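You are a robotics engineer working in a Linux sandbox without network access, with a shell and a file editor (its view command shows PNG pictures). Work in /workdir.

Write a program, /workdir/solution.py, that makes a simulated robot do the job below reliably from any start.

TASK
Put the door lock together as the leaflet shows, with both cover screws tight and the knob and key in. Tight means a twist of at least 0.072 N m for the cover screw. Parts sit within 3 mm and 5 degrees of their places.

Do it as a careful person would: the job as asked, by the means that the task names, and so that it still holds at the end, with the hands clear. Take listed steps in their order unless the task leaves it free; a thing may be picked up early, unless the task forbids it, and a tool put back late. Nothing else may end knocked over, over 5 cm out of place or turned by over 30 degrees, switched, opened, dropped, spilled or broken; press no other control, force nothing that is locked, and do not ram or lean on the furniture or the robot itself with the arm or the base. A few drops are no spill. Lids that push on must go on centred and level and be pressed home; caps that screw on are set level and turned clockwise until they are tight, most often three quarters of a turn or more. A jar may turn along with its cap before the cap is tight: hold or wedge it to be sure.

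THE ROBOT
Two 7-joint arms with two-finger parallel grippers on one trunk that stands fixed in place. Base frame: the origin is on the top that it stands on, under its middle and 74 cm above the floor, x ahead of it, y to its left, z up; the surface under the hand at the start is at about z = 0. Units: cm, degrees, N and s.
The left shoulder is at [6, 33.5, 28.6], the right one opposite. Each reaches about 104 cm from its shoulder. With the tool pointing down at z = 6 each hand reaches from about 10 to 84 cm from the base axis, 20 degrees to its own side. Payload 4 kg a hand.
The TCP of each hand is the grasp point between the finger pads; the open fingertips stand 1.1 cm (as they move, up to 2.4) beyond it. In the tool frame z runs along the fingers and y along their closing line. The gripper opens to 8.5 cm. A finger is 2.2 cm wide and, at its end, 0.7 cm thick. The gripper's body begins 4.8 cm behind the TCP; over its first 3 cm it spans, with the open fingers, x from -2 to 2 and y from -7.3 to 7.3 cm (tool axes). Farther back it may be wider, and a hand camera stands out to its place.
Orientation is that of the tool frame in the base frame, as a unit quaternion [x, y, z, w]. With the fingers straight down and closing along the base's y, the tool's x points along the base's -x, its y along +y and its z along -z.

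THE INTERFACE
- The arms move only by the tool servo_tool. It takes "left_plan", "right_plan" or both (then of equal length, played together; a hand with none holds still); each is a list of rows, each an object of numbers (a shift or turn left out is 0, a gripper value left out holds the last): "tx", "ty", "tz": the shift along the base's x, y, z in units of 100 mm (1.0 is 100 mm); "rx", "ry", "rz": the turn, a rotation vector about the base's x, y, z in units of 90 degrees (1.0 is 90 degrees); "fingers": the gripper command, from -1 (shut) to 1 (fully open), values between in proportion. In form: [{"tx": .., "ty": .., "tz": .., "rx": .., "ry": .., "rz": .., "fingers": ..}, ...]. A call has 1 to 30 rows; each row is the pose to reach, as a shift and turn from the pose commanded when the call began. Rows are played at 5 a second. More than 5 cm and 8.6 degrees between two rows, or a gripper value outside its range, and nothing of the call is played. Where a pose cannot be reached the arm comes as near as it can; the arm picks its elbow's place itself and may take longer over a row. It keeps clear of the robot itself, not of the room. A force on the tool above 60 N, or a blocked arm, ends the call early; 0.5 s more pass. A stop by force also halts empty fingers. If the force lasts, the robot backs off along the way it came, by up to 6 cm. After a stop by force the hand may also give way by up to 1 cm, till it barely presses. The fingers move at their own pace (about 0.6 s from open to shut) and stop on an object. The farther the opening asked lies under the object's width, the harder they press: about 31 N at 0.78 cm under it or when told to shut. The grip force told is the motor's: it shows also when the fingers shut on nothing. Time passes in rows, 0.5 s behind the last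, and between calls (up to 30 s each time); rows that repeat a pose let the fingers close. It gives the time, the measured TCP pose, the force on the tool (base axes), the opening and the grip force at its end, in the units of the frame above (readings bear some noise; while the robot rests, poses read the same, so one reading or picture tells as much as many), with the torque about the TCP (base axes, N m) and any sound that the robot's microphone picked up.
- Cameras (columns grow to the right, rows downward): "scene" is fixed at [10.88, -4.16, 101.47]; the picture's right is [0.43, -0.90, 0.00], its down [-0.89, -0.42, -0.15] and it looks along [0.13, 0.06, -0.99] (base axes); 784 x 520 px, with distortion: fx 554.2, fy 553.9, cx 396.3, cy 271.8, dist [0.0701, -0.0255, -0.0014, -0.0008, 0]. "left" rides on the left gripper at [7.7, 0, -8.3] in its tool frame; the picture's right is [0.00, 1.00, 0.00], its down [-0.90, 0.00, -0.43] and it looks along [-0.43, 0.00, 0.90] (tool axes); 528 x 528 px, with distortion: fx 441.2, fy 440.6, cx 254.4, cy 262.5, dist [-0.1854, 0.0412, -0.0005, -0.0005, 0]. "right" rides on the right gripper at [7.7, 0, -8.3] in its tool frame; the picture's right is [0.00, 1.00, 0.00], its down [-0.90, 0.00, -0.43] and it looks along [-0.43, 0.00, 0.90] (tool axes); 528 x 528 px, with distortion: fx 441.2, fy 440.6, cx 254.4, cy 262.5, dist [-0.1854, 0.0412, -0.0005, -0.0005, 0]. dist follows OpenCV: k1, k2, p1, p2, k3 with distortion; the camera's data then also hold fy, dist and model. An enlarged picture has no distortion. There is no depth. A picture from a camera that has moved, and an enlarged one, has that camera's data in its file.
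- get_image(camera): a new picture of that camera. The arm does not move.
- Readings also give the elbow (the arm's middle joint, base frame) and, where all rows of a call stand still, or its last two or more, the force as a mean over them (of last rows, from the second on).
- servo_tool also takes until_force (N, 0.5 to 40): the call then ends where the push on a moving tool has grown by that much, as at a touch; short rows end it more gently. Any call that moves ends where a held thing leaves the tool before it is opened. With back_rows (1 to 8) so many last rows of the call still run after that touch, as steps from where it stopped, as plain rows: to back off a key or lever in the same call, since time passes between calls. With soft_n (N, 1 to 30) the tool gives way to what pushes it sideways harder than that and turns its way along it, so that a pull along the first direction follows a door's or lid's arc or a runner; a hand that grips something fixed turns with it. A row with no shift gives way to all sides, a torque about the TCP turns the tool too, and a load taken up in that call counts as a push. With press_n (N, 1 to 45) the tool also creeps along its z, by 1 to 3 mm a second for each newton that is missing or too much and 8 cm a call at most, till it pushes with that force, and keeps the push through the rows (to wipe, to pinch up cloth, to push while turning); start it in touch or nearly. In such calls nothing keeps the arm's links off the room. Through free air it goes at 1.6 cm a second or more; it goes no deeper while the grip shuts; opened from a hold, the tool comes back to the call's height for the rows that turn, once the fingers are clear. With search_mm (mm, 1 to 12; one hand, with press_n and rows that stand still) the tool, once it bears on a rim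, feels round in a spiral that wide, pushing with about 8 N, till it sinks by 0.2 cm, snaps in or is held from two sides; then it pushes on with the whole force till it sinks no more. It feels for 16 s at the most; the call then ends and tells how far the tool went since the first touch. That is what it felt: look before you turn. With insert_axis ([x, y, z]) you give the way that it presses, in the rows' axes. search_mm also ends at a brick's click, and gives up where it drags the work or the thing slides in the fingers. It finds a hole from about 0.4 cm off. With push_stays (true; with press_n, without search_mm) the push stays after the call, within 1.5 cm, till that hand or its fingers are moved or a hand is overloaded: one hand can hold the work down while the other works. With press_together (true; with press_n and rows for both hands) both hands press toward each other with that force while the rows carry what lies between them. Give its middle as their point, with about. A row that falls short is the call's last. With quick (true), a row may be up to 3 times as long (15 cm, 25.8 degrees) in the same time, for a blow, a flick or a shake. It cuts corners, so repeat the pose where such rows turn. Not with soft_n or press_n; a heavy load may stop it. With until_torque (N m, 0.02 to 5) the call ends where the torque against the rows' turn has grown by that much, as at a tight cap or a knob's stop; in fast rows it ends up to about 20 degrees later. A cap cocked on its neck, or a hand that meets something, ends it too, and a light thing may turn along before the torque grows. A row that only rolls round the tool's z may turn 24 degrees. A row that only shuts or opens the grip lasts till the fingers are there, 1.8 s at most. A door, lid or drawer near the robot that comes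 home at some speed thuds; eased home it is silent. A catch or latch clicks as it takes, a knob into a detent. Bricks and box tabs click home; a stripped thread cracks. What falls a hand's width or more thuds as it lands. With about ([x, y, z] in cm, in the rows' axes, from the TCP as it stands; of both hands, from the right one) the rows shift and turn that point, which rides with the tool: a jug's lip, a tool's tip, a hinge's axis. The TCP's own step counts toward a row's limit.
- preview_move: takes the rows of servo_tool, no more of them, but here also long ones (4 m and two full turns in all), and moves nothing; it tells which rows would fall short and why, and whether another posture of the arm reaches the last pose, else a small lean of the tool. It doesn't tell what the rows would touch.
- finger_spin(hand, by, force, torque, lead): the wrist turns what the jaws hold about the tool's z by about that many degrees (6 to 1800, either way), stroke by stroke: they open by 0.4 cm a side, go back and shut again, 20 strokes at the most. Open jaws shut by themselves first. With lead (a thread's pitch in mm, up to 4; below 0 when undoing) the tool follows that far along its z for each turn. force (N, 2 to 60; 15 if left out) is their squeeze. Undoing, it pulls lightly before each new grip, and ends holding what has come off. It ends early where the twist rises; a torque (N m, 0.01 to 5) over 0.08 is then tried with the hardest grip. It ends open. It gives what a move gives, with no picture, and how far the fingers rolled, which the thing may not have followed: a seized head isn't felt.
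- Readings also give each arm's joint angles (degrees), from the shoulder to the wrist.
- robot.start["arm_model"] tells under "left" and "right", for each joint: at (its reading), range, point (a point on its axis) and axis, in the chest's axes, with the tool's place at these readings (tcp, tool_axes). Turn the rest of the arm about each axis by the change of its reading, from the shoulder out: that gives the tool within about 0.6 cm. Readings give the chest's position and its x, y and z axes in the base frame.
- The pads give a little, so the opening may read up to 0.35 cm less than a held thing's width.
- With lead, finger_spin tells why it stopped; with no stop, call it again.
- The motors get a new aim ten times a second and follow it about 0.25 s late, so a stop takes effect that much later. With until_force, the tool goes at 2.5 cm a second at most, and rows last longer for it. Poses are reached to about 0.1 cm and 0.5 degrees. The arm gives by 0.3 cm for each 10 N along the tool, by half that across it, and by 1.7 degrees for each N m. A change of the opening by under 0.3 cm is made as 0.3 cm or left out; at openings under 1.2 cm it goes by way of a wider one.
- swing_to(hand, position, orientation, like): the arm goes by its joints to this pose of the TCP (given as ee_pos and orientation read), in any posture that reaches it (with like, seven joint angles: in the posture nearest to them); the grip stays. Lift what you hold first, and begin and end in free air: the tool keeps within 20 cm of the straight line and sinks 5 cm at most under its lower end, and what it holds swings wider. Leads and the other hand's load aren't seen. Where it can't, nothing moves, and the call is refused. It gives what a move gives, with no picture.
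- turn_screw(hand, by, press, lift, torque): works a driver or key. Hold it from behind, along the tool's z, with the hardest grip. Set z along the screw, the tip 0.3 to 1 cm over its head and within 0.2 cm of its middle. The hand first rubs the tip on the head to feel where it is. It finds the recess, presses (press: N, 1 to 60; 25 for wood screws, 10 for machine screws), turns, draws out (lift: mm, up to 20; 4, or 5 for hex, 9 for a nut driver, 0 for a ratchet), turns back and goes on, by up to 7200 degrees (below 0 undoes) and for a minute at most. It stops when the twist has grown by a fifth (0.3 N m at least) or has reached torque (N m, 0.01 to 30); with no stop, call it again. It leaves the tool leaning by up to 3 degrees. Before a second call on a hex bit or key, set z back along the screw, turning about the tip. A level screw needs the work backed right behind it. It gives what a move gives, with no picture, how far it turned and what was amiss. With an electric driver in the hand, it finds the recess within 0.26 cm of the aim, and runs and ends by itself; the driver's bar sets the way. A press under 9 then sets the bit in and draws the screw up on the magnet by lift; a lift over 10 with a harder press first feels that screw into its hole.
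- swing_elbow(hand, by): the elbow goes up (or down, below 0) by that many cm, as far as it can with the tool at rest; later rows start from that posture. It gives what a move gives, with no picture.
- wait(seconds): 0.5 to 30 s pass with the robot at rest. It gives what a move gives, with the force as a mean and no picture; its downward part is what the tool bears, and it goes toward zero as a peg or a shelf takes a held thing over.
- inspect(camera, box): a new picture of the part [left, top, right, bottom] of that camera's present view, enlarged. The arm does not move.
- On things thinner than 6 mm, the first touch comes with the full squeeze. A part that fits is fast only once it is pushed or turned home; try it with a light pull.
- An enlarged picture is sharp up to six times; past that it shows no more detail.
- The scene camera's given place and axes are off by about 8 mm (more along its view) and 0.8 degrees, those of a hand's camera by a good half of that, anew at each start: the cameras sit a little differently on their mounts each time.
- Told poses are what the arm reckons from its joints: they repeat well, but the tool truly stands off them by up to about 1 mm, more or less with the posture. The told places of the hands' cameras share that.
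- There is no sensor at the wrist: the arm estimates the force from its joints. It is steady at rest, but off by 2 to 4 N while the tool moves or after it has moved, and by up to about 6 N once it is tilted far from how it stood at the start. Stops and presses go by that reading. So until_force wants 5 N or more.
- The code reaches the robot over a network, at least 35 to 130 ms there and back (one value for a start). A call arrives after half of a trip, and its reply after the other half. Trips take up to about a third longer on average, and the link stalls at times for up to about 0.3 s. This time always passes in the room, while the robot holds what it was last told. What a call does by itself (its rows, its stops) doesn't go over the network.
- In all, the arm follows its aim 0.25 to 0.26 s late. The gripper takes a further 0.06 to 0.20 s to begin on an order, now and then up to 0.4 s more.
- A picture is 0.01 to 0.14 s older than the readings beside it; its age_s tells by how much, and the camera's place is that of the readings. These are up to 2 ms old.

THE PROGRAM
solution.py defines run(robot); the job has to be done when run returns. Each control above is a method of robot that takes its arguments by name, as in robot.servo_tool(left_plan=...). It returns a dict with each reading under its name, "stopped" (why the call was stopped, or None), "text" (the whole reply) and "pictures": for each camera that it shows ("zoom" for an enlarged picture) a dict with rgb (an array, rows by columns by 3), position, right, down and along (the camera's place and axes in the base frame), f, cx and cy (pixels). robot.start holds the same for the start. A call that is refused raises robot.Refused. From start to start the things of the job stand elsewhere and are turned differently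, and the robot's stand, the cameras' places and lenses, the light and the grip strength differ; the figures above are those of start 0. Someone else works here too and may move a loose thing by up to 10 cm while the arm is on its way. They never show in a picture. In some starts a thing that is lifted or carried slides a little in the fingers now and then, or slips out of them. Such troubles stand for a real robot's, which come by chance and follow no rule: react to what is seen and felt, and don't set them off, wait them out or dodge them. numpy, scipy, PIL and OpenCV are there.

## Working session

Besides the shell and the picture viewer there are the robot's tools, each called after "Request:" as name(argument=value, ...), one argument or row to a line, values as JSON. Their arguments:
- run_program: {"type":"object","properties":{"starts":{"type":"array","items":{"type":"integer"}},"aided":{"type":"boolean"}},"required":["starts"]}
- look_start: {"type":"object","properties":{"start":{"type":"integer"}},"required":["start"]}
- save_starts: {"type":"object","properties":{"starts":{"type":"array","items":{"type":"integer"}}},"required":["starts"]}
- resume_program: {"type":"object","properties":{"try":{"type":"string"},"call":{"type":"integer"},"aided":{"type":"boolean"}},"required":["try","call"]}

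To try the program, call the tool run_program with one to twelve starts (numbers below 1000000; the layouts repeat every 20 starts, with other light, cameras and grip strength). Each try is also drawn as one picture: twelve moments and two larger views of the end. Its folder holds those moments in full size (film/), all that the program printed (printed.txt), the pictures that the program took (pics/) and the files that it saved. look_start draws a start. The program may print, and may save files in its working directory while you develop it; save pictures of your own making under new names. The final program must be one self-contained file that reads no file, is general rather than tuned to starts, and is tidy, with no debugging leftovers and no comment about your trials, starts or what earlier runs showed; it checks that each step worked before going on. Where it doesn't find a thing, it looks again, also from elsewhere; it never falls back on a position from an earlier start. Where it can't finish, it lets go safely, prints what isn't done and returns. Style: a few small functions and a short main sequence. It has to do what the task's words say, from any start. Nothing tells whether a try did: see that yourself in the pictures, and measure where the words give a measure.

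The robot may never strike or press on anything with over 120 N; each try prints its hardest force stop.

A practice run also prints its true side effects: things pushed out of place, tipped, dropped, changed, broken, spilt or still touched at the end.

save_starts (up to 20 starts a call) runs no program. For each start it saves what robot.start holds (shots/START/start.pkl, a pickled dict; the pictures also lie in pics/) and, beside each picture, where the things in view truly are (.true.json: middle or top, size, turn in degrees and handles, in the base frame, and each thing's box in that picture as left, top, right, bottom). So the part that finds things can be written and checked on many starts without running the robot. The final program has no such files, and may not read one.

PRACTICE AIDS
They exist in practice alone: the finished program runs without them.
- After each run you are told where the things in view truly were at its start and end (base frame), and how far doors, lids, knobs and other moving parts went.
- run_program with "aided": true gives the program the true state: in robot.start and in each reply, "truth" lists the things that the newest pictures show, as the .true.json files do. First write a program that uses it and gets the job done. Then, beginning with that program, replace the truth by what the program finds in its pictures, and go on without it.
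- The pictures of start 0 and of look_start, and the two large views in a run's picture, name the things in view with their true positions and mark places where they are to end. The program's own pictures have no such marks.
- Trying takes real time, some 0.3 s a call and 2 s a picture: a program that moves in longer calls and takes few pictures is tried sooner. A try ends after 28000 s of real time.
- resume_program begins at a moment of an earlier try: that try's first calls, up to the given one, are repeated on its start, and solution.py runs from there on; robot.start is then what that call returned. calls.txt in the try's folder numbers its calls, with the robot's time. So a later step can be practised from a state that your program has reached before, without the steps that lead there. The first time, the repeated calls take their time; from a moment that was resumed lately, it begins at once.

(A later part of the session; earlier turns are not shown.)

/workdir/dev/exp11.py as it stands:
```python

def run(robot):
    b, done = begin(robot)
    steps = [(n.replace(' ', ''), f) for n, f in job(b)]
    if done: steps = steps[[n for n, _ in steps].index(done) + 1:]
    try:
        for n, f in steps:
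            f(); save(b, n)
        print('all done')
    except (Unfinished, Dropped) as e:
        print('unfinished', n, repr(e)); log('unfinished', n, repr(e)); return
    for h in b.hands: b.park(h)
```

```bash
cd /workdir && ls && wc -l dev/[a-z]_*.py dev/debug.py dev/exp11.py && cat build.sh && cat dev/a_geom.py dev/b_vision.py
```

```text
__pycache__
build.sh
dev
mont.py
pics
pk.py
rect.py
resume.txt
runs
shots
sm.py
solution.py
start0
tmp
vf.py
  194 dev/a_geom.py
  211 dev/b_vision.py
  177 dev/c_shapes.py
  181 dev/d_arm.py
  137 dev/e_parts.py
   83 dev/f_bench.py
  139 dev/g_finding.py
   90 dev/h_handling.py
  153 dev/i_moves.py
  130 dev/j_steps.py
   25 dev/z_main.py
   95 dev/debug.py
   12 dev/exp11.py
 1627 total
#!/bin/bash
# ./build.sh [files in dev to append]  (default: the final sequence)
cd /workdir/dev
if [ $# -eq 0 ]; then cat [a-y]_*.py z_main.py > ../solution.py; else cat [a-y]_*.py "$@" > ../solution.py; fi
python3 -m py_compile ../solution.py && wc -l ../solution.py
import contextlib
import dataclasses
import functools
import itertools

import cv2
import numpy as np
from scipy.optimize import least_squares
from scipy.spatial import ConvexHull
from scipy.spatial.transform import Rotation


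# ---------------------------------------------------------------- poses (4 x 4, cm and degrees)

def pose(at=(0, 0, 0), yaw=0.0, pitch=0.0, roll=0.0):
    angles = np.radians([yaw, pitch, roll])
    (cy, cp, cr), (sy, sp, sr) = np.cos(angles), np.sin(angles)
    return np.array([[cy * cp, cy * sp * sr - sy * cr, cy * sp * cr + sy * sr, at[0]],
                     [sy * cp, sy * sp * sr + cy * cr, sy * sp * cr - cy * sr, at[1]],
                     [-sp, cp * sr, cp * cr, at[2]], [0, 0, 0, 1]])


def shift(x=0.0, y=0.0, z=0.0):
    out = np.eye(4)
    out[:3, 3] = x, y, z
    return out


def motion(six):
    """The pose made of a shift and a rotation vector."""
    out = shift(*six[:3])
    out[:3, :3] = cv2.Rodrigues(np.radians(np.asarray(six[3:6], float)))[0]
    return out


def as_six(frame):
    return np.r_[frame[:3, 3], Rotation.from_matrix(frame[:3, :3]).as_rotvec(degrees=True)]


def inv(frame):
    return np.linalg.inv(frame)


def carry(frame, points):
    return np.asarray(points, float) @ frame[:3, :3].T + frame[:3, 3]


def heading(vector):
    return np.degrees(np.arctan2(vector[1], vector[0]))


def raised(frame, height):
    return shift(z=height) @ frame


def tilt_of(frame):
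    return np.degrees(np.arccos(np.clip(frame[2, 2], -1, 1)))


def wrap(angle, period=360.0):
    return (angle + period / 2) % period - period / 2


def norm(vector):
    return np.linalg.norm(vector, axis=-1)


# ---------------------------------------------------------------- shapes

def rectangle(x0, x1, y0, y1):
    return [(x0, y0), (x1, y0), (x1, y1), (x0, y1)]


def circle(x, y, radius, sides=24):
    turn = np.linspace(0, 2 * np.pi, sides, endpoint=False)
    return np.c_[x + radius * np.cos(turn), y + radius * np.sin(turn)]


def level(corners, z):
    return np.c_[np.asarray(corners, float), np.full(len(corners), z)]


class Shape:
    """A rigid thing: the sharp edges and round bodies that a camera sees, and the convex solids that it fills."""

    def __init__(self, spacing):
        self.spacing = spacing
        self.lines, self.tubes = np.zeros((0, 6)), np.zeros((0, 7))
        self.balls, self.solids, self.skin = [], [], np.zeros((0, 3))

    @property
    def middle(self):
        return (self.skin.min(axis=0) + self.skin.max(axis=0)) / 2

    @property
    def radius(self):
        return norm(self.skin - self.middle).max()

    def count(self, length):
        return max(1, round(length / self.spacing))

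    def along(self, start, end):
        """Rows of a point and the direction, spread evenly from start to end."""
        start, way = np.array(start, float), np.subtract(end, start)
        n = self.count(norm(way))
        return np.c_[start + np.outer((np.arange(n) + 0.5) / n, way), np.tile(way / norm(way), (n, 1))]

    def line(self, start, end):
        self.lines = np.r_[self.lines, self.along(start, end)]

    def path(self, corners, z):
        for start, end in itertools.pairwise(level(corners, z)):
            self.line(start, end)

    def loop(self, corners, z):
        self.path([*corners, corners[0]], z)

    def ring(self, x, y, radius, z):
        self.loop(circle(x, y, radius / np.cos(np.pi / 24)), z)

    def solid(self, corners):
        hull = ConvexHull(corners)
        self.solids.append((np.unique(hull.equations.round(6), axis=0), hull.min_bound, hull.max_bound))
        pairs = {tuple(sorted(pair)) for face in hull.simplices for pair in itertools.combinations(face, 2)}
        points = np.concatenate([self.skin] + [np.linspace(a, b, 2 + int(norm(b - a) / max(self.spacing, 0.5)))
                                               for a, b in hull.points[list(pairs)]])
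        self.skin = points[np.unique((points / np.clip(self.spacing, 0.3, 0.5)).round(), axis=0, return_index=True)[1]]

    def slab(self, corners, z0, z1):
        self.solid(np.r_[level(corners, z0), level(corners, z1)])

    def prism(self, corners, z0, z1, solid=True):
        self.loop(corners, z0)
        self.loop(corners, z1)
        for x, y in corners:
            self.line((x, y, z0), (x, y, z1))
        if solid:
            self.slab(corners, z0, z1)

    def tube(self, start, end, radius):
        rows = self.along(start, end)
        self.tubes = np.r_[self.tubes, np.c_[rows, np.full(len(rows), radius)]]

    def post(self, x, y, radius, z0, z1, rims=()):
        self.tube((x, y, z0), (x, y, z1), radius)
        self.slab(circle(x, y, radius, 10), z0, z1)
        for z in rims:
            self.ring(x, y, radius, z)

    def ball(self, centre, radii):
        self.balls.append((np.array(centre, float), np.array(radii, float)))
        rings = [level(circle(0, 0, np.cos(up), 10), np.sin(up)) for up in np.radians([-75, -35, 0, 35, 75])]
        self.solid(centre + np.concatenate(rings) * radii)

    def all_edges(self, eye):
        """Points and directions of the sharp edges and of the round bodies' outlines from an eye, hidden or not."""
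        rows = [self.lines]
        centre, axis, radius = self.tubes[:, :3], self.tubes[:, 3:6], self.tubes[:, 6:]
        side = np.cross(axis, eye - centre)
        far = np.maximum(norm(side)[:, None], radius)
        for sign in (-1, 1):
            out = radius / far * np.cross(side, axis) + sign * np.sqrt(1 - (radius / far) ** 2) * side
            rows.append(np.c_[centre + radius / far * out, axis])
        for centre, radii in self.balls:
            toward = (eye - centre) / radii
            first = np.cross(toward, (0.6, 0.8, 0.0))
            axes = np.array([first, np.cross(toward, first)])
            axes *= np.sqrt(1 - norm(toward) ** -2) / norm(axes)[:, None]
            rim = circle(0, 0, 1, 100)
            rows.append(np.c_[centre + radii * (toward / (toward @ toward) + rim @ axes),
                              (rim[:, ::-1] * (-1, 1)) @ axes * radii / radii.max()])
        rows = np.concatenate(rows)
        return rows[:, :3], rows[:, 3:]

    def solids_near(self, points, margin):
        low, high = points.min(axis=0, initial=1e6) - margin, points.max(axis=0, initial=-1e6) + margin
        return [planes for planes, start, end in self.solids if (start < high).all() and (end > low).all()]

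    def hides(self, points, eye, margin=-0.015):
        """Which of the points lie behind one of the solids."""
        hidden = np.zeros(len(points), bool)
        for planes in self.solids_near(np.r_[points, [eye]], margin):
            outside = points @ planes[:, :3].T + planes[:, 3] - margin
            rate = (eye - points) @ planes[:, :3].T
            cut = -outside / np.where(np.abs(rate) < 1e-9, 1e-9, rate)
            enter = np.where(rate < -1e-9, cut, 0).max(axis=1)
            leave = np.where(rate >= -1e-9, cut, 1).min(axis=1)
            hidden |= np.maximum(enter, 0) < np.minimum(leave, 1)
        return hidden

    def distance(self, points, limit):
        """How near the points come to the solids, told up to the limit."""
        return min([limit] + [(points @ planes[:, :3].T + planes[:, 3]).max(axis=1).min()
                              for planes in self.solids_near(points, limit)])


# ---------------------------------------------------------------- seeing

class View:
    """One picture, with its camera and the things known to stand in the way."""

    def __init__(self, picture, mount=np.eye(4), screens=()):
        self.picture, self.mount, self.screens = picture, mount, list(screens)
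        self.told = np.eye(4)
        self.told[:3] = np.c_[picture["right"], picture["down"], picture["along"], picture["position"]]
        self.focal = np.array([picture["f"], picture.get("fy", picture["f"])])
        self.centre = np.array([picture["cx"], picture["cy"]])
        self.lens = picture.get("dist")
        self.rgb = picture["rgb"]
        self.size = np.array(self.rgb.shape[1::-1])
        smooth = cv2.GaussianBlur(self.rgb.astype(np.float32), (0, 0), 0.9)
        self.slopes = [cv2.Sobel(smooth, cv2.CV_32F, *d, ksize=3, scale=1 / 8) for d in ((1, 0), (0, 1))]
        self.noise = float(np.median(norm(self.slopes[0])))
        self.by_direction = None

    @property
    def camera(self):
        return self.told @ self.mount

    def pixels(self, points, frame=np.eye(4)):
        return self.project(carry(inv(self.camera) @ frame, points))

    def project(self, points):
        flat = points[..., :2] / np.maximum(points[..., 2:], 0.1)
        if self.lens is not None:
            k1, k2, p1, p2, _ = self.lens
            x, y = flat[..., 0], flat[..., 1]
            r2 = np.minimum(x * x + y * y, 1.2)
            grow = 1 + k1 * r2 + k2 * r2 * r2
            flat = np.stack([x * grow + 2 * p1 * x * y + p2 * (r2 + 2 * x * x),
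                             y * grow + 2 * p2 * x * y + p1 * (r2 + 2 * y * y)], axis=-1)
        return flat * self.focal + self.centre

    def scale(self, point):
        """Pixels to a cm at this point."""
        return self.focal[0] / max(carry(inv(self.camera), point)[2], 1.0)

    def shows(self, pixels, border=3):
        return ((pixels > border) & (pixels < self.size - 1 - border)).all(axis=-1)

    def unscreened(self, points, shape):
        """The numbers of those points (base frame) of a shape that no other thing hides."""
        keep, eye = np.arange(len(points)), self.camera[:3, 3]
        for screen, place, margin in self.screens:
            if screen is not shape:
                keep = keep[~screen.hides(carry(inv(place), points[keep]), carry(inv(place), eye), margin)]
        return keep

    def edges(self, shape, frame, whole=False):
        """The shape's visible edge points (own frame), their pixels, their normals and their numbers."""
        eye = carry(inv(frame), self.camera[:3, 3])
        points, tangents = shape.all_edges(eye)
        at = self.pixels(points, frame)
        along = self.pixels(points + 0.01 * tangents, frame) - at
        keep = np.flatnonzero((whole | self.shows(at)) & (norm(along) > 0.003 * self.scale(frame[:3, 3])))
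        keep = keep[~shape.hides(points[keep], eye)]
        if not whole:
            keep = keep[self.unscreened(carry(frame, points[keep]), shape)]
        along = along[keep] / norm(along[keep])[:, None]
        return points[keep], at[keep], np.c_[-along[:, 1], along[:, 0]], keep

    def strength(self, slope):
        slope = np.maximum(slope - 1.5 * self.noise, 0)
        return slope / (slope + 4.0)

    def nearest_edges(self, at, normals, reach):
        """For each pixel the offset along its normal to the best edge within reach, and that edge's strength."""
        if not len(at):
            return np.zeros(0), np.zeros(0)
        offsets = np.arange(-np.ceil(reach) - 1, np.ceil(reach) + 1.1, 0.5)
        grid = (at[:, None] + offsets[:, None] * normals[:, None]).astype(np.float32)
        gx, gy = (cv2.remap(g, grid, None, cv2.INTER_CUBIC) for g in self.slopes)
        nx, ny = normals[:, 0, None, None], normals[:, 1, None, None]
        across, along = norm(gx * nx + gy * ny), norm(gy * nx - gx * ny)
        left, middle, right = across[:, :-2], across[:, 1:-1], across[:, 2:]
        worth = self.strength(middle - 1.5 * along[:, 1:-1]) * (middle >= left) * (middle > right)
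        best = (worth * np.exp(-1.5 * (offsets[1:-1] / reach) ** 2)).argmax(axis=1)
        left, middle, right, worth = (a[np.arange(len(at)), best] for a in (left, middle, right, worth))
        fine = np.clip(0.25 * (right - left) / np.maximum(2 * middle - left - right, 1e-6), -0.25, 0.25)
        return offsets[1 + best] + fine, worth

    def direction_maps(self):
        """Edge strength in each of twelve directions."""
        if self.by_direction is None:
            gx, gy = self.slopes
            xx, xy, yy = (gx * gx).sum(2), (gx * gy).sum(2), (gy * gy).sum(2)
            double = np.arctan2(2 * xy, xx - yy)
            strength = self.strength(np.sqrt(np.hypot(xx - yy, 2 * xy)))
            self.by_direction = [strength * np.exp(4 * (np.cos(double - k * np.pi / 6) - 1)).astype(np.float32)
                                 for k in range(12)]
        return self.by_direction


def balance(normals):
    """Weights for edge points that keep the most common direction from outvoting the others."""
    double = (normals @ (1, 1j)) ** 2
    weights = np.exp(3 * np.outer(double, double[::len(double) // 60 + 1].conj()).real).sum(axis=1) ** -0.6
    return weights / weights.sum()


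def level_grid(middle, cells, cell):
    steps = cell * np.arange(-cells, cells + 1)
    return np.stack(np.broadcast_arrays(middle[0] + steps[:, None], middle[1] + steps, middle[2]), axis=-1)


def edge_scores(shape, view, frames, cells, cell):
    """How well the picture's edges fit the shape at each of the frames, for each level shift."""
    middle, eye = carry(frames[0], shape.middle), view.camera[:3, 3]
    outlines = [view.edges(shape, frame, whole=cells * cell > 3) for frame in frames]
    scores = np.zeros((len(frames), 2 * cells + 1, 2 * cells + 1), np.float32)
    if min(len(points) for points, *_ in outlines) < 8:
        return scores
    middle[2], patterns = np.median(carry(frames[0], outlines[0][0])[:, 2]), []
    for frame, (points, _, normals, _) in zip(frames, outlines):
        some = np.linspace(0, len(points) - 1, min(len(points), 120)).astype(int)
        rays = carry(frame, points[some]) - eye
        flat = (eye - middle + rays * (middle[2] - eye[2]) / rays[:, 2:])[:, :2]
        patterns.append(((flat / cell).round().astype(int), normals[some]))
    rim = max(np.abs(spots).max() for spots, _ in patterns)
    grid = view.pixels(level_grid(middle, cells + rim, cell)).astype(np.float32)
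    spread = np.ones((2 * round(0.6 * cell * view.scale(middle)) + 1,) * 2, np.uint8)
    maps = np.array([cv2.remap(cv2.dilate(m, spread), grid, None, cv2.INTER_LINEAR) for m in view.direction_maps()])
    maps -= 0.8 * maps.mean(axis=0)
    for score, (spots, normals) in zip(scores, patterns):
        ways = (heading(normals.T) / 15).round().astype(int) % 12
        for (i, j), way, weight in zip(spots + rim, ways, np.float32(balance(normals))):
            score += weight * maps[way, i:i + len(score), j:j + len(score)]
    return scores


def colour_scores(shape, view, frames, cells, cell):
    """How well a small steel shape stands out from the ground at each of the frames, for each level shift."""
    middle, eye, rim = carry(frames[0], shape.middle), view.camera[:3, 3], int((shape.radius + 0.6) / cell)
    pixels, patch = view.pixels(level_grid(middle, cells + rim, cell)), level_grid(middle, rim, cell)
    sharp = cv2.blur(view.rgb, (max(1, round(cell * view.scale(middle))) | 1,) * 2)
    rgb = cv2.remap(sharp, pixels.astype(np.float32), None, cv2.INTER_LINEAR, borderMode=cv2.BORDER_REPLICATE)
    light = rgb.mean(axis=2, keepdims=True) + 15
    tint = np.uint8(np.dstack([rgb / light * 100, 8 * np.log(light)]).clip(0, 255))
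    odd = norm(np.float32(tint) - cv2.medianBlur(tint, round(2 / cell) | 1)) ** 2
    grey = np.clip((60 - (np.float32(tint[..., 0]) - tint[..., 2])) / 25, 0, 1)
    odd, scores = grey * odd / (odd + 60), []
    for frame in frames:
        inside, close, around = (shape.hides(carry(inv(frame), patch.reshape(-1, 3)), carry(inv(frame), eye), margin)
                                 .reshape(patch.shape[:2]) for margin in (-0.03, 0.1, 0.5))
        ring = around & ~close
        scores.append(cv2.filter2D(odd, -1, np.float32(inside / inside.sum() - 1.3 * ring / ring.sum())))
    return (np.array(scores) * view.shows(pixels))[:, rim:-rim, rim:-rim]


def search(shape, view, start, radius, turns, cell, count=1, scoring=edge_scores):
    """The best places of a shape when it is shifted level from start and turned about its middle: (score, pose)."""
    middle, cells = carry(start, shape.middle), int(np.ceil(radius / cell))
    frames = [pose(middle, turn) @ shift(*-middle) @ start for turn in turns]
    scores, found, gap = scoring(shape, view, frames, cells, cell), [], round(1 / cell)
    for _ in range(count):
        k, i, j = np.unravel_index(scores.argmax(), scores.shape)
        found.append((scores[k, i, j], shift(cell * (i - cells), cell * (j - cells)) @ frames[k]))
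        scores[:, max(0, i - gap):i + gap + 1, max(0, j - gap):j + gap + 1] = -1
    return found


def refine(shape, view, frame, doubt, reach=0.2, pivot=None):
    """Moves a shape onto the edges in the picture; doubt is the spread to expect of its shift and turn about the
    pivot. Returns the pose and the share of the visible edges that it meets."""
    pivot = shift(*carry(frame, shape.middle)) if pivot is None else pivot
    from_pivot, values, doubt = inv(pivot) @ frame, np.zeros(6), np.array(doubt, float)
    scale = view.scale(pivot[:3, 3])
    for span in np.maximum(np.geomspace(reach, 0.03, 9) * scale, 1.5):
        frame, *nudged = (pivot @ motion(values + nudge) @ from_pivot for nudge in 1e-3 * np.eye(7, 6, -1))
        points, at, normals, _ = view.edges(shape, frame)
        if len(points) < 12:
            return frame, 0.0
        offsets, worth = view.nearest_edges(at, normals, span)
        rates = 1e3 * np.array([((view.pixels(points, other) - at) * normals).sum(axis=1) for other in nudged])
        weights = balance(normals)
        pull = rates * 60 * weights * worth / (1 + (offsets / (0.35 * span)) ** 2) ** 2 / (0.33 * span) ** 2
        values += np.linalg.solve(pull @ rates.T + np.diag(doubt ** -2), pull @ offsets - values / doubt ** 2)
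    met = (worth > 0.2) & (np.abs(offsets) < max(0.04 * scale, 1.0))
    return pivot @ motion(values) @ from_pivot, weights[met].sum() * min(1, len(points) / max(25, 0.12 * len(shape.lines)))


def best_fit(fits):
    return max(fits, key=lambda fit: fit[1])


def locate(shape, view, starts, radius, turns, doubt):
    """Searches around each of the starts and refines what it finds: the best pose and its share."""
    cell = min(0.1, shape.radius / 25)
    found = [search(shape, view, start, radius, turns, cell)[0][1] for start in starts]
    return best_fit(refine(shape, view, frame, doubt, max(2 * cell, 0.1)) for frame in found)


def rock(shape, view, fit, doubt):
    """Tries to better a poor fit with the shape tipped each way, and nearer to or farther from the camera."""
    for size in (1.0, 0.5):
        frame, share = fit
        if not 0.25 < share < 0.75:
            break
        middle = carry(frame, shape.middle)
        ray = (middle - view.camera[:3, 3]) / norm(middle - view.camera[:3, 3])
        starts = [shift(*(middle + size * depth * ray)) @ motion([0, 0, 0, *(size * tip @ frame[:3, :2].T)])
                  @ shift(*-middle) @ frame
                  for depth, tip in itertools.product((-0.8, 0, 0.8), 12 * np.r_[np.eye(2), -np.eye(2), [(0, 0)]])]
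        fit = best_fit([fit, locate(shape, view, starts, 0.8, [0], doubt)])
    return fit
```

```bash
cd /workdir && cat dev/c_shapes.py dev/d_arm.py dev/e_parts.py
```

```text
# ---------------------------------------------------------------- the lock (z up; the bolts come out toward +y)

FLOOR, RIM, PIN_TOP, PLATE = 0.4, 2.3, 2.9, 0.25
PIVOT, CORNER_PIN, HUB, KEYHOLE = (-2.4, 0.0), (4.2, -6.2), (2.4, -2.7), (0.3, 1.8)
SCREW_HOLES = [(0.0, 4.5), (-3.0, -5.8)]
BOARD_TOP = 1.0
DRIVER_HOME = shift(13, -25, 0.6)


def case_shape():
    shape = Shape(0.25)
    wall = [(-5.5, -7.5), (5.5, -7.5), (5.5, 7.5), (3.38, 7.5), (3.38, 7.21), (5.21, 7.21), (5.21, -7.21),
            (-5.21, -7.21), (-5.21, 7.21), (-3.78, 7.21), (-3.78, 7.5), (-5.5, 7.5)]
    shape.loop(wall, RIM)
    shape.path(wall[3:11], FLOOR)
    for x, y in wall:
        shape.line((x, y, FLOOR), (x, y, RIM))
    shape.prism(rectangle(-1.03, 1.43, 7.21, 7.5), FLOOR, RIM)
    for sides in [(-5.5, -5.21, -7.5, 7.5), (5.21, 5.5, -7.5, 7.5), (-5.5, 5.5, -7.5, -7.21),
                  (-5.5, -3.78, 7.21, 7.5), (3.38, 5.5, 7.21, 7.5)]:
        shape.slab(rectangle(*sides), 0, RIM)
    shape.slab(rectangle(-5.5, 5.5, -7.5, 7.5), 0, FLOOR)
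    shape.ring(*HUB, 0.76, FLOOR)
    shape.ring(*KEYHOLE, 0.38, FLOOR)
    for hole in SCREW_HOLES:
        shape.post(*hole, 0.59, FLOOR, RIM, rims=[RIM])
        shape.ring(*hole, 0.265, RIM)
    for pin in (PIVOT, CORNER_PIN):
        shape.post(*pin, 0.25, FLOOR, PIN_TOP - 0.1)
        shape.ring(*pin, 0.155, PIN_TOP)
    for x in (1.42, 2.87):
        shape.prism(rectangle(x, x + 0.51, 2.95, 3.7), FLOOR, 1.65)
    return shape


def bolt_shape():
    shape = Shape(0.15)
    shape.prism(rectangle(-0.99, 0.99, -0.99, 6.3), 0, 0.3)
    shape.prism(rectangle(-1.29, 1.29, 6.3, 9.2), 0, 1.68)
    shape.ring(0, 0, 0.325, 0.3)
    shape.post(0, 3, 0.2, 0.3, 1.5, rims=[1.5])
    return shape


def lever_shape():
    shape = Shape(0.12)
    side = np.r_[circle(0.364, -0.5, 0.4), [(1.1, 1.4)], circle(0.7, 3.8, 0.4)]
    corners = np.r_[side, side * (-1, 1)]
    outline = corners[ConvexHull(corners).vertices]
    shape.loop(outline, 0)
    shape.loop(outline, 0.3)
    shape.slab(outline, 0, 0.3)
    shape.ring(0, 0, 0.3, 0.3)
    shape.loop(rectangle(-0.5, 0.5, 2.4, 3.6), 0.3)
    return shape


def follower_shape():
    shape = Shape(0.08)
    shape.post(0, 0, 0.7, 0, 0.35, rims=[0])
    shape.post(0, 0, 0.9, 0.35, 2.15, rims=[0.35, 2.15])
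    shape.post(0, 0, 0.7, 2.15, 2.45, rims=[2.15, 2.45])
    shape.loop(rectangle(-0.435, 0.435, -0.435, 0.435), 2.45)
    for x in (-1.16, 0.66):
        shape.prism(rectangle(x, x + 0.5, -0.94, -0.31), 0.35, 1.05)
    return shape


def latch_shape():
    shape = Shape(0.15)
    shape.prism(rectangle(-1.86, 1.86, -2.37, 2.37), 0, 0.98, solid=False)
    shape.prism(rectangle(-1.34, 1.34, -1.82, 1.82), 0, 0.98, solid=False)
    for sides in [(-1.86, -1.34, -2.37, 2.37), (1.34, 1.86, -2.37, 2.37),
                  (-1.86, 1.86, -2.37, -1.82), (-1.86, 1.86, 1.82, 2.37)]:
        shape.slab(rectangle(*sides), 0, 0.98)
    shape.tube((0, 2.37, 0.62), (0, 5.6, 0.62), 0.34)
    shape.slab(rectangle(-0.23, 0.23, 2.37, 5.7), 0.39, 0.85)
    shape.slab(rectangle(-0.5, 0.5, 5.8, 8.2), 0.1, 1.15)
    shape.prism([(-0.85, 8.2), (0.85, 8.2), (0.85, 9.56), (-0.56, 11), (-0.85, 11)], 0, 1.7)
    return shape


def cover_shape():
    shape = Shape(0.2)
    shape.prism(rectangle(-5.5, 5.5, -7.5, 7.5), 0, PLATE)
    for hole in (*SCREW_HOLES, PIVOT, CORNER_PIN):
        shape.ring(*hole, 0.3, PLATE)
    shape.post(*HUB, 1.29, PLATE, 1.37, rims=[PLATE, 1.37])
    shape.ring(*HUB, 0.73, 1.37)
    x, y = KEYHOLE
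    shape.loop([*np.roll(circle(x, y, 0.345), 9, axis=0)[:19], (x - 1.18, y + 0.21), (x - 1.18, y - 0.21)], PLATE)
    return shape


def screw_shape():
    shape = Shape(0.06)
    shape.ring(0, 0, 0.165, 0)
    shape.post(0, 0, 0.22, 0.08, 1.8)
    shape.post(0, 0, 0.44, 1.8, 2.13, rims=[1.8])
    shape.ring(0, 0, 0.36, 2.2)
    shape.slab(circle(0, 0, 0.36, 10), 2.13, 2.2)
    return shape


def knob_shape():
    shape = Shape(0.12)
    shape.prism(rectangle(-0.4, 0.4, -0.4, 0.4), 0, 3.26)
    shape.post(0, 0, 1.1, 3.26, 3.6, rims=[3.26])
    shape.slab(circle(0, 0, 0.8, 10), 3.6, 4.4)
    shape.ball((0, 0, 6), (2.4, 2.4, 1.7))
    return shape


def spindle_shape():
    """The end of the knob's square spindle, as far as the hand that holds the knob sees it."""
    shape, corners = Shape(0.04), rectangle(-0.4, 0.4, -0.4, 0.4)
    shape.loop(corners, 0)
    for x, y in corners:
        shape.line((x, y, 0), (x, y, 1))
    shape.slab(corners, 0, 1.5)
    return shape


def key_shape():
    shape = Shape(0.1)
    shape.post(0, 0, 0.3, 0, 4.9, rims=[0])
    shape.post(0, 0, 0.46, 2.5, 2.8, rims=[2.5, 2.8])
    bow = [(x, 0, z) for x, z in circle(0, 6.05, 1.05)]
    for start, end in itertools.pairwise(bow + bow[:1]):
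        shape.tube(start, end, 0.21)
        shape.solid(np.r_[np.add(start, 0.18 * np.eye(3)), np.subtract(end, 0.18 * np.eye(3))])
    return shape


def driver_shape():
    """The electric driver, with the tip of its bit at the origin."""
    shape = Shape(0.2)
    corners = rectangle(-1.42, 1.42, -1.42, 1.42)
    for corner, following in itertools.pairwise(corners + corners[:1]):
        shape.tube((*corner, 11.85), (*corner, 21.32), 0.68)
        for z in (11.85, 21.32):
            shape.tube((*corner, z), (*following, z), 0.68)
    waist = rectangle(-2.07, 2.07, -1.42, 1.42) + rectangle(-1.42, 1.42, -2.07, 2.07)
    shape.solid(np.r_[level(corners, 11.25), level(waist, 11.85), level(waist, 21.32), level(corners, 21.98)])
    shape.loop(rectangle(-0.52, 0.52, -0.125, 0.125), 22)
    shape.loop(rectangle(-0.125, 0.125, -0.52, 0.52), 22)
    shape.post(0, 0, 1.4, 8.6, 11.2)
    shape.loop(rectangle(-3.05, 2.1, -0.39, 0.39), 9.8)
    shape.slab(rectangle(-3.05, 2.1, -0.39, 0.39), 9.8, 10.6)
    shape.post(0, 0, 0.3, 0.6, 8.6, rims=[0.6])
    shape.slab(circle(0, 0, 0.1, 4), 0, 0.6)
    return shape


def board_shape():
    """The table and the board around the case, with its chocks, rests and holders, spare screwdriver and leaflet."""
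    shape = Shape(1.5)
    blocks = [(-13.5, 18.5, -42, 42, 0), (-6.75, -5.55, -4, 4, 1), (5.55, 6.75, -4, 4, 1), (-3, 3, -8.75, -7.55, 1),
              (-0.7, 1.1, 7.55, 8.75, 1), (11.5, 15.5, -6.5, -2.5, 3.5), (11.85, 15.06, 2.5, 5.5, 2.7),
              (9.5, 16.5, -30.25, -19.75, 7), (3.9, 6.1, -19.1, -16.9, 1.26), (3.9, 6.1, -14.6, -12.4, 1.26),
              (-11, -1, -26.5, -12.5, 1.2), (6.1, 6.9, 18.6, 19.4, 0.7), (-11.5, 0, -36.7, -33.3, 3.2),
              (0, 10.2, -35.4, -34.6, 1.6), (-40, 40, -60, 60, -1)]
    blocks += [(x - 0.6, x + 0.6, 29.9, 35.5, 0.8) for x in (-8, -1.8, 4.4)]
    for *sides, top in blocks:
        shape.slab(rectangle(*sides), -3, top)
    shape.solid(np.r_[level(rectangle(19.7, 40, -23, 23), -1), level(rectangle(38, 40, -23, 23), 26)])
    return shape


def stand_shape():
    """The robot's camera post and the feet of its arms."""
    shape = Shape(1.5)
    for x, y in ((0, 0), (6, 33.5), (6, -33.5)):
        shape.slab(circle(x, y, 5.5, 10), 0, 30)
    return shape


# ---------------------------------------------------------------- the arms

DOWN = pose(pitch=180)
FULL_OPENING = 8.5
UPPER_ARM, FOREARM, WRIST = 42.1, 31.4, 31.0
EASY_ANGLES = np.array([0, 35, 0, 80, 0, 60, 0])
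EASY_SPANS = np.array([150, 50, 150, 61, 115, 52, 155])


def fingertip(opening):
    """How far the fingertips stand beyond the TCP."""
    return np.sqrt(32.5 - (opening / 2 - 0.6) ** 2) - 3.28


@functools.cache
def gripper_shape(opening, with_wrist=True):
    shape, tip = Shape(0.5), fingertip(opening)
    for side in (-1, 1):
        inner = side * opening / 2
        shape.slab(rectangle(-1.1, 1.1, inner, inner + side * 0.7), tip - 3.75, tip)
        shape.slab(rectangle(-1.1, 1.1, inner + side * 0.7, inner + side * 1.3), tip - 3.75, tip - 0.6)
        shape.solid(np.r_[level(rectangle(-1.4, 1.4, inner, inner + side * 1.6), tip - 3.6),
                          level(rectangle(-2, 2, inner, inner + side * 3.1), tip - 5.5),
                          level(rectangle(-2, 2, side * 2, side * 7.3), -7.8)])
    shape.spacing = 1.5
    shape.slab(rectangle(-2, 2, -4.3, 4.3), -9, -4.8)
    if with_wrist:
        shape.slab(rectangle(-5.2, 10, -2, 2), -11, -7.5)
        shape.slab(rectangle(0, 7.5, -4.5, 4.5), -16, -13)
        shape.slab(circle(0, 0, 4.4, 10), -WRIST, -7.8)
        shape.solid(np.r_[level(circle(0, 0, 5, 10), 8 - WRIST), level(circle(0, 0, 10, 10), -WRIST),
                          level(circle(0, 0, 6, 10), -8 - WRIST)])
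    return shape


def yaw_and_lean(tool):
    """An orientation as a turn about the vertical from DOWN and a lean (rotation vector) on top of that."""
    _, _, z, w = Rotation.from_matrix((tool @ DOWN)[:3, :3]).as_quat()
    yaw = np.degrees(2 * np.arctan2(z, w))
    return yaw, as_six(pose(yaw=-yaw) @ tool @ DOWN)[3:]


class Dropped(Exception):
    """The thing in a hand has left it."""


class Hand:
    """One arm with its gripper and camera."""

    def __init__(self, robot, side):
        self.robot, self.side, self.reading = robot, side, robot.start
        arm = robot.start["arm_model"][side]
        self.shoulder = np.add(robot.start["chest position"], arm["point"][1])
        self.sign = 1 if side == "left" else -1
        self.lens = View(robot.start["pictures"][side])
        self.told_mount = inv(self.pose) @ self.lens.told
        self.mount, self.case_pose, self.load, self.hold = np.eye(4), None, None, None

    def read(self, name):
        return np.array(self.reading[f"{self.side}_{name}"], float)

    @property
    def pose(self):
        out = shift(*self.read("ee_pos"))
        out[:3, :3] = Rotation.from_quat(self.read("orientation")).as_matrix()
        return out

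    @property
    def opening(self):
        return float(self.read("grip_width"))

    @property
    def eye(self):
        """The camera's pose in the tool frame."""
        return self.told_mount @ self.mount

    def posture(self, tool):
        """The joint angles for a pose of the tool, with the elbow straight up."""
        span = carry(tool, (0, 0, -WRIST)) - self.shoulder
        reach, sign = norm(span), self.sign
        bend = np.arccos(np.clip((reach ** 2 - UPPER_ARM ** 2 - FOREARM ** 2) / (2 * UPPER_ARM * FOREARM), -1, 1))
        lean = np.arccos(span[2] / reach) - np.arctan2(FOREARM * np.sin(bend), UPPER_ARM + FOREARM * np.cos(bend))
        lean, bend = np.degrees([lean, bend])
        wrist = pose(yaw=heading(span), pitch=lean + bend).T @ tool
        return np.array([-sign * heading(span), lean, 0, bend, sign * heading(wrist[:, 2]), tilt_of(wrist),
                         -sign * heading(wrist[2])])

    def strain(self, poses):
        """How far the joints go from their easy angles at these poses; past 1 they are close to their limits."""
        return max((np.abs(self.posture(tool) - EASY_ANGLES) / EASY_SPANS).max() for tool in poses)

    def way(self, start, end, step=3.0):
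        """Poses a row apart from start to end, in an arc around the shoulder, turning the way that the wrist can."""
        ends = []
        for tool in (start, end):
            out, (yaw, lean) = tool[:3, 3] - self.shoulder, yaw_and_lean(tool)
            ends.append(np.r_[norm(out[:2]), heading(out), out[2], yaw, lean])
        change = ends[1] - ends[0]
        change[3] = wrap(change[3])
        turns = [change[3]] if abs(change[3]) < 10 else [change[3], change[3] - 360 * np.sign(change[3])]
        ways = []
        for change[3] in turns:
            length = norm([change[0], np.radians(change[1]) * max(ends[0][0], ends[1][0]), change[2]])
            count = int(max(length / step, norm(change[3:]) / min(2.5 * step, 7.5))) + 1
            ways.append([shift(*self.shoulder) @ pose(yaw=bearing) @ pose((radius, 0, z), yaw - bearing)
                         @ motion([0, 0, 0, *lean]) @ DOWN
                         for radius, bearing, z, yaw, *lean in np.linspace(ends[0], ends[0] + change, count + 1)[1:]])
        return min(ways, key=lambda poses: self.strain(poses) + 0.001 * len(poses))

    def rows(self, poses, base, opening=None):
        rows = []
        for tool in poses:
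            values = np.r_[(tool - base)[:3, 3] / 10, as_six(tool @ inv(base))[3:] / 90]
            rows.append(dict(zip(("tx", "ty", "tz", "rx", "ry", "rz"), values.tolist())))
            if opening is not None:
                rows[-1]["fingers"] = float(np.clip(2 * opening / FULL_OPENING - 1, -1, 1))
        return {f"{self.side}_plan": rows}

    def play(self, poses, opening=None, **options):
        """Runs through the poses and tells whether nothing stopped the arm."""
        base = self.pose
        for first in range(0, len(poses), 22):
            batch = poses[first:first + 22]
            self.reading = self.robot.servo_tool(**self.rows(batch, base, opening), **options)
            if self.load and not self.hold.fits(self.opening):
                raise Dropped(f"the {self.load.name} has slipped out of the hand")
            if self.reading["stopped"]:
                return False
            base = batch[-1]
        return True

    def move(self, target, step=3.0, opening=None, **options):
        return self.play(self.way(self.pose, target, step), opening, **options)

    def swing(self, target):
        """Goes to a pose high above the table by the joints, if they can, which also brings the elbow upright."""
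        with contextlib.suppress(self.robot.Refused):
            self.reading = self.robot.swing_to(hand=self.side, position=target[:3, 3].tolist(),
                                               orientation=Rotation.from_matrix(target[:3, :3]).as_quat().tolist(),
                                               like=self.posture(target).tolist())

    def is_at(self, target):
        off = as_six(inv(target) @ self.pose)
        return norm(off[:3]) < 0.5 and norm(off[3:]) < 3

    def creep(self, targets, force=6.0):
        """Goes slowly through the targets and tells whether it got there without meeting anything."""
        legs = itertools.pairwise([self.pose, *targets])
        return self.play([tool for start, end in legs for tool in self.way(start, end, 0.25)], until_force=force)

    def feel_in(self):
        """Feels around for the way in under the load, and presses the load down till it sinks no more."""
        self.play([self.pose] * 3, press_n=8, search_mm=2, insert_axis=[0.0, 0.0, -1.0])

    def set_opening(self, opening):
        self.play([self.pose], opening)

    def run_driver(self):
        """Runs the driver in the hand on the screw under its tip and tells whether it ended with the screw tight."""
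        self.reading = self.robot.turn_screw(hand=self.side, by=3600, press=10, lift=4, torque=0.12)
        return "twist has grown" in (self.reading["stopped"] or "")

    def aiming_at(self, point, distance, yaw, pitch=0.0):
        """The tool's pose that has the point in the middle of the camera's view."""
        turned = pose(yaw=yaw, pitch=pitch) @ DOWN
        return shift(*(point - carry(turned @ self.eye, (0, 0, distance)))) @ turned

    def picture(self, points=None, margin=0.0):
        """A picture from the hand's camera, enlarged around the points (base frame) if there are any."""
        if points is None:
            return self.robot.get_image(camera=self.side)["pictures"][self.side]
        in_camera = carry(inv(self.pose @ self.eye), points)
        pixels = np.clip(self.lens.project(in_camera), 0, self.lens.size)
        low, high = pixels.min(axis=0), pixels.max(axis=0)
        rim = margin * self.lens.focal[0] / max(in_camera[:, 2].mean(), 5)
        half = np.clip((high - low).max() / 2 + rim, 44, self.lens.size.min() / 2)
        middle = np.clip((low + high) / 2, half, self.lens.size - half)
        box = np.r_[middle - half, middle + half].round().astype(int).tolist()
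        return self.robot.inspect(camera=self.side, box=box)["pictures"]["zoom"]


# ---------------------------------------------------------------- the things on the table

class Thing:
    """Something on the table. Its pose, where known, is kept relative to its holder: the case or a hand."""

    def __init__(self, name, shape):
        self.name, self.shape = name, shape
        self.holder, self.frame = None, None
        self.fringe = -0.08

    @property
    def pose(self):
        return self.frame if self.holder is None or self.frame is None else self.holder.pose @ self.frame

    @pose.setter
    def pose(self, frame):
        self.frame = frame if self.holder is None or frame is None else inv(self.holder.pose) @ frame

    def hand_to(self, holder):
        frame, self.holder = self.pose, holder
        self.pose = frame

    @property
    def middle(self):
        return carry(self.pose, self.shape.middle)

    @property
    def skin(self):
        return carry(self.pose, self.shape.skin)


@dataclasses.dataclass
class Hold:
    """A way to grip a part. The pads go to the pinch point, where it is width wide, with their tips depth below it,
    at one of the yaws from its x axis or, if the hold is for a part that lies on its side, from its z axis. For a low
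    hold the fingertips feel for the ground. A rough hold serves only to move the part to a better place."""
    pinch: tuple
    width: float
    depth: float
    yaws: tuple = (90, 270)
    leans: tuple = (0, 10, -10, 20, -20, 30, -30)
    on_side: bool = False
    low: bool = False
    rough: bool = False
    misses: int = 0

    def fits(self, opening):
        return opening > 0.12 and (self.rough or -0.6 < opening - self.width < 0.3)

    def headings(self, frame):
        return heading(frame[:, 2 if self.on_side else 0]) + np.array(self.yaws)

    def tool(self, frame, yaw, lean):
        """The tool's pose on the part lying at frame, at the possible yaw nearest to the given one."""
        yaw = min(self.headings(frame), key=lambda other: abs(wrap(other - yaw)))
        if self.on_side:
            base = pose(carry(frame, self.pinch), yaw)
        else:
            base = frame @ pose(self.pinch, yaw - heading(frame[:, 0]))
        sin, cos = np.sin(np.radians(abs(lean))), np.cos(np.radians(lean))
        from_corner = min(1.1, self.depth / (sin + cos if self.low and lean else max(2.5 * sin, 0.01)))
        from_tip = (self.depth - from_corner * sin) / cos
        return base @ pose(pitch=lean) @ DOWN @ shift(np.sign(lean) * (1.1 - from_corner), 0,
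                                                      from_tip - fingertip(self.width))


def on_its_side(frame):
    return tilt_of(frame) > 40


class Part(Thing):
    """A thing to be handled. It looks the same after a turn by period. seat is its place in the lock and home its
    holder (both in the case's frame); rests are the ways it may lie on the board, the usual one first. It is let go
    drop above its seat, comes there through the offsets in way_in, and may be off by play (level, in height)."""

    def __init__(self, name, shape, seat, holds, period=360, home=None, rests=(np.eye(4),), drop=0.0, way_in=(),
                 play=(0.25, 0.3)):
        super().__init__(name, shape)
        self.seat, self.holds, self.period, self.home, self.rests = seat, holds, period, home, rests
        self.drop, self.way_in, self.play = drop, way_in, play
        self.tiny, self.flat = shape.radius < 1.3, np.ptp(shape.skin[:, 2]) < shape.radius
        self.hides_lock = self.flat and shape.radius > 8
        self.fringe = self.fringe if self.flat else 0.35

    def goals(self):
        """The poses (case frame) in which it may be let go over its seat."""
        return [self.seat @ pose((0, 0, self.drop), turn) for turn in range(0, 360, self.period)]

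    def turns(self, frame, cell, span=360):
        """Level turns, close enough together for a search in cells of this size."""
        span = min(span, 360 if on_its_side(frame) else self.period)
        radius = norm(((self.shape.skin - self.shape.middle) @ frame[:3, :3].T)[:, :2]).max()
        return np.linspace(-span / 2, span / 2, 1 + 2 * int(np.ceil(np.radians(span) * radius / (4 * cell))))

    def rested(self, frame, level):
        """The nearest pose in which the part lies on the board (at this level) or the table, or in its places."""
        middle, poses = carry(frame, self.shape.middle), []
        places = [*self.rests, *(raised(rest, -BOARD_TOP) for rest in self.rests), self.seat]
        for place in places if self.home is None else places + [self.home]:
            turned = pose(yaw=yaw_and_lean(frame @ inv(place) @ DOWN)[0]) @ place
            poses.append(shift(*(middle - carry(turned, self.shape.middle))[:2], level) @ turned)
        return min(poses, key=lambda other: norm(carry(other - frame, self.shape.skin)).max())


def lock_parts():
    """The parts in the leaflet's order, and the driver."""
    all_round, along = range(0, 360, 20), (0, 180)
    on_side = functools.partial(Hold, yaws=along, on_side=True)
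    parts = [Part("dead bolt", bolt_shape(), shift(*PIVOT, FLOOR),
                  [Hold((0, 8.95, 1.24), 2.58, 0.44),
                   *(Hold((0, y, 0.15), 1.98, 0.14, leans=[0], low=True, rough=True) for y in (4.9, 0.8))])]
    parts += [Part(f"lever {n}", lever_shape(), shift(*PIVOT, FLOOR + 0.1 + 0.3 * n),
                   [Hold((0, 2.3, 0.15), 2.2, 0.3), Hold((0, 2.3, 0.15), 2.2, 0.14, leans=[0], low=True)],
                   home=shift(x, 31.05, 0.8), drop=0.3) for n, x in enumerate((4.4, -1.8, -8), 1)]
    parts += [Part("follower", follower_shape(), shift(*HUB, 0.05), [Hold((0, 0, 1.7), 1.8, 0.5, all_round)]),
              Part("latch", latch_shape(), shift(HUB[0], -1.96, FLOOR),
                   [Hold((0, 3.65, 0.62), 0.68, 0.35), Hold((0, 0.8, 0.7), 3.72, 0.35, rough=True),
                    Hold((0, 8.8, 1.2), 1.7, 0.6, rough=True)],
                   way_in=[(0.15, -0.8, 1.5), (0.05, -0.1, 1.5), (0, 0, 1.4)]),
              Part("cover", cover_shape(), shift(z=RIM),
                   [Hold((*HUB, 0.85), 2.58, 0.45, (heading(HUB) + 90, heading(HUB) + 270))],
                   home=shift(-6, -19.5, 1.2))]
    parts += [Part(f"screw {n}", screw_shape(), shift(*hole, 1.2),
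                   [on_side((0, 0, 1.96), 0.9, 0.43, low=True),
                    on_side((0, 0, 1.96), 1.2, 0.43, yaws=(25, 155, 205, 335), low=True, rough=True),
                    on_side((0, 0, 1.1), 2.2, 0.33, yaws=(70, 90, 110, 250, 270, 290), low=True, rough=True)],
                   period=20, rests=[pose((0, 0, 0.21), pitch=82.7)], drop=0.85, play=(0.3, 0.9))
              for n, hole in enumerate(SCREW_HOLES, 1)]
    parts += [Part("knob", knob_shape(), shift(*HUB, 0.45), [Hold((0, 0, 6), 4.8, 1.4, all_round)], period=90,
                   home=shift(13.5, -4.5, 0.3)),
              Part("key", key_shape(), shift(*KEYHOLE, 0.05), [Hold((0, 0, 6.05), 0.42, 1.0, along)],
                   home=shift(13.7, 4, 0.2)),
              Part("driver", driver_shape(), DRIVER_HOME, [Hold((0, 0, 20.2), 4.2, 1.7, [180], leans=[0])],
                   home=DRIVER_HOME)]
    return {part.name: part for part in parts}
```

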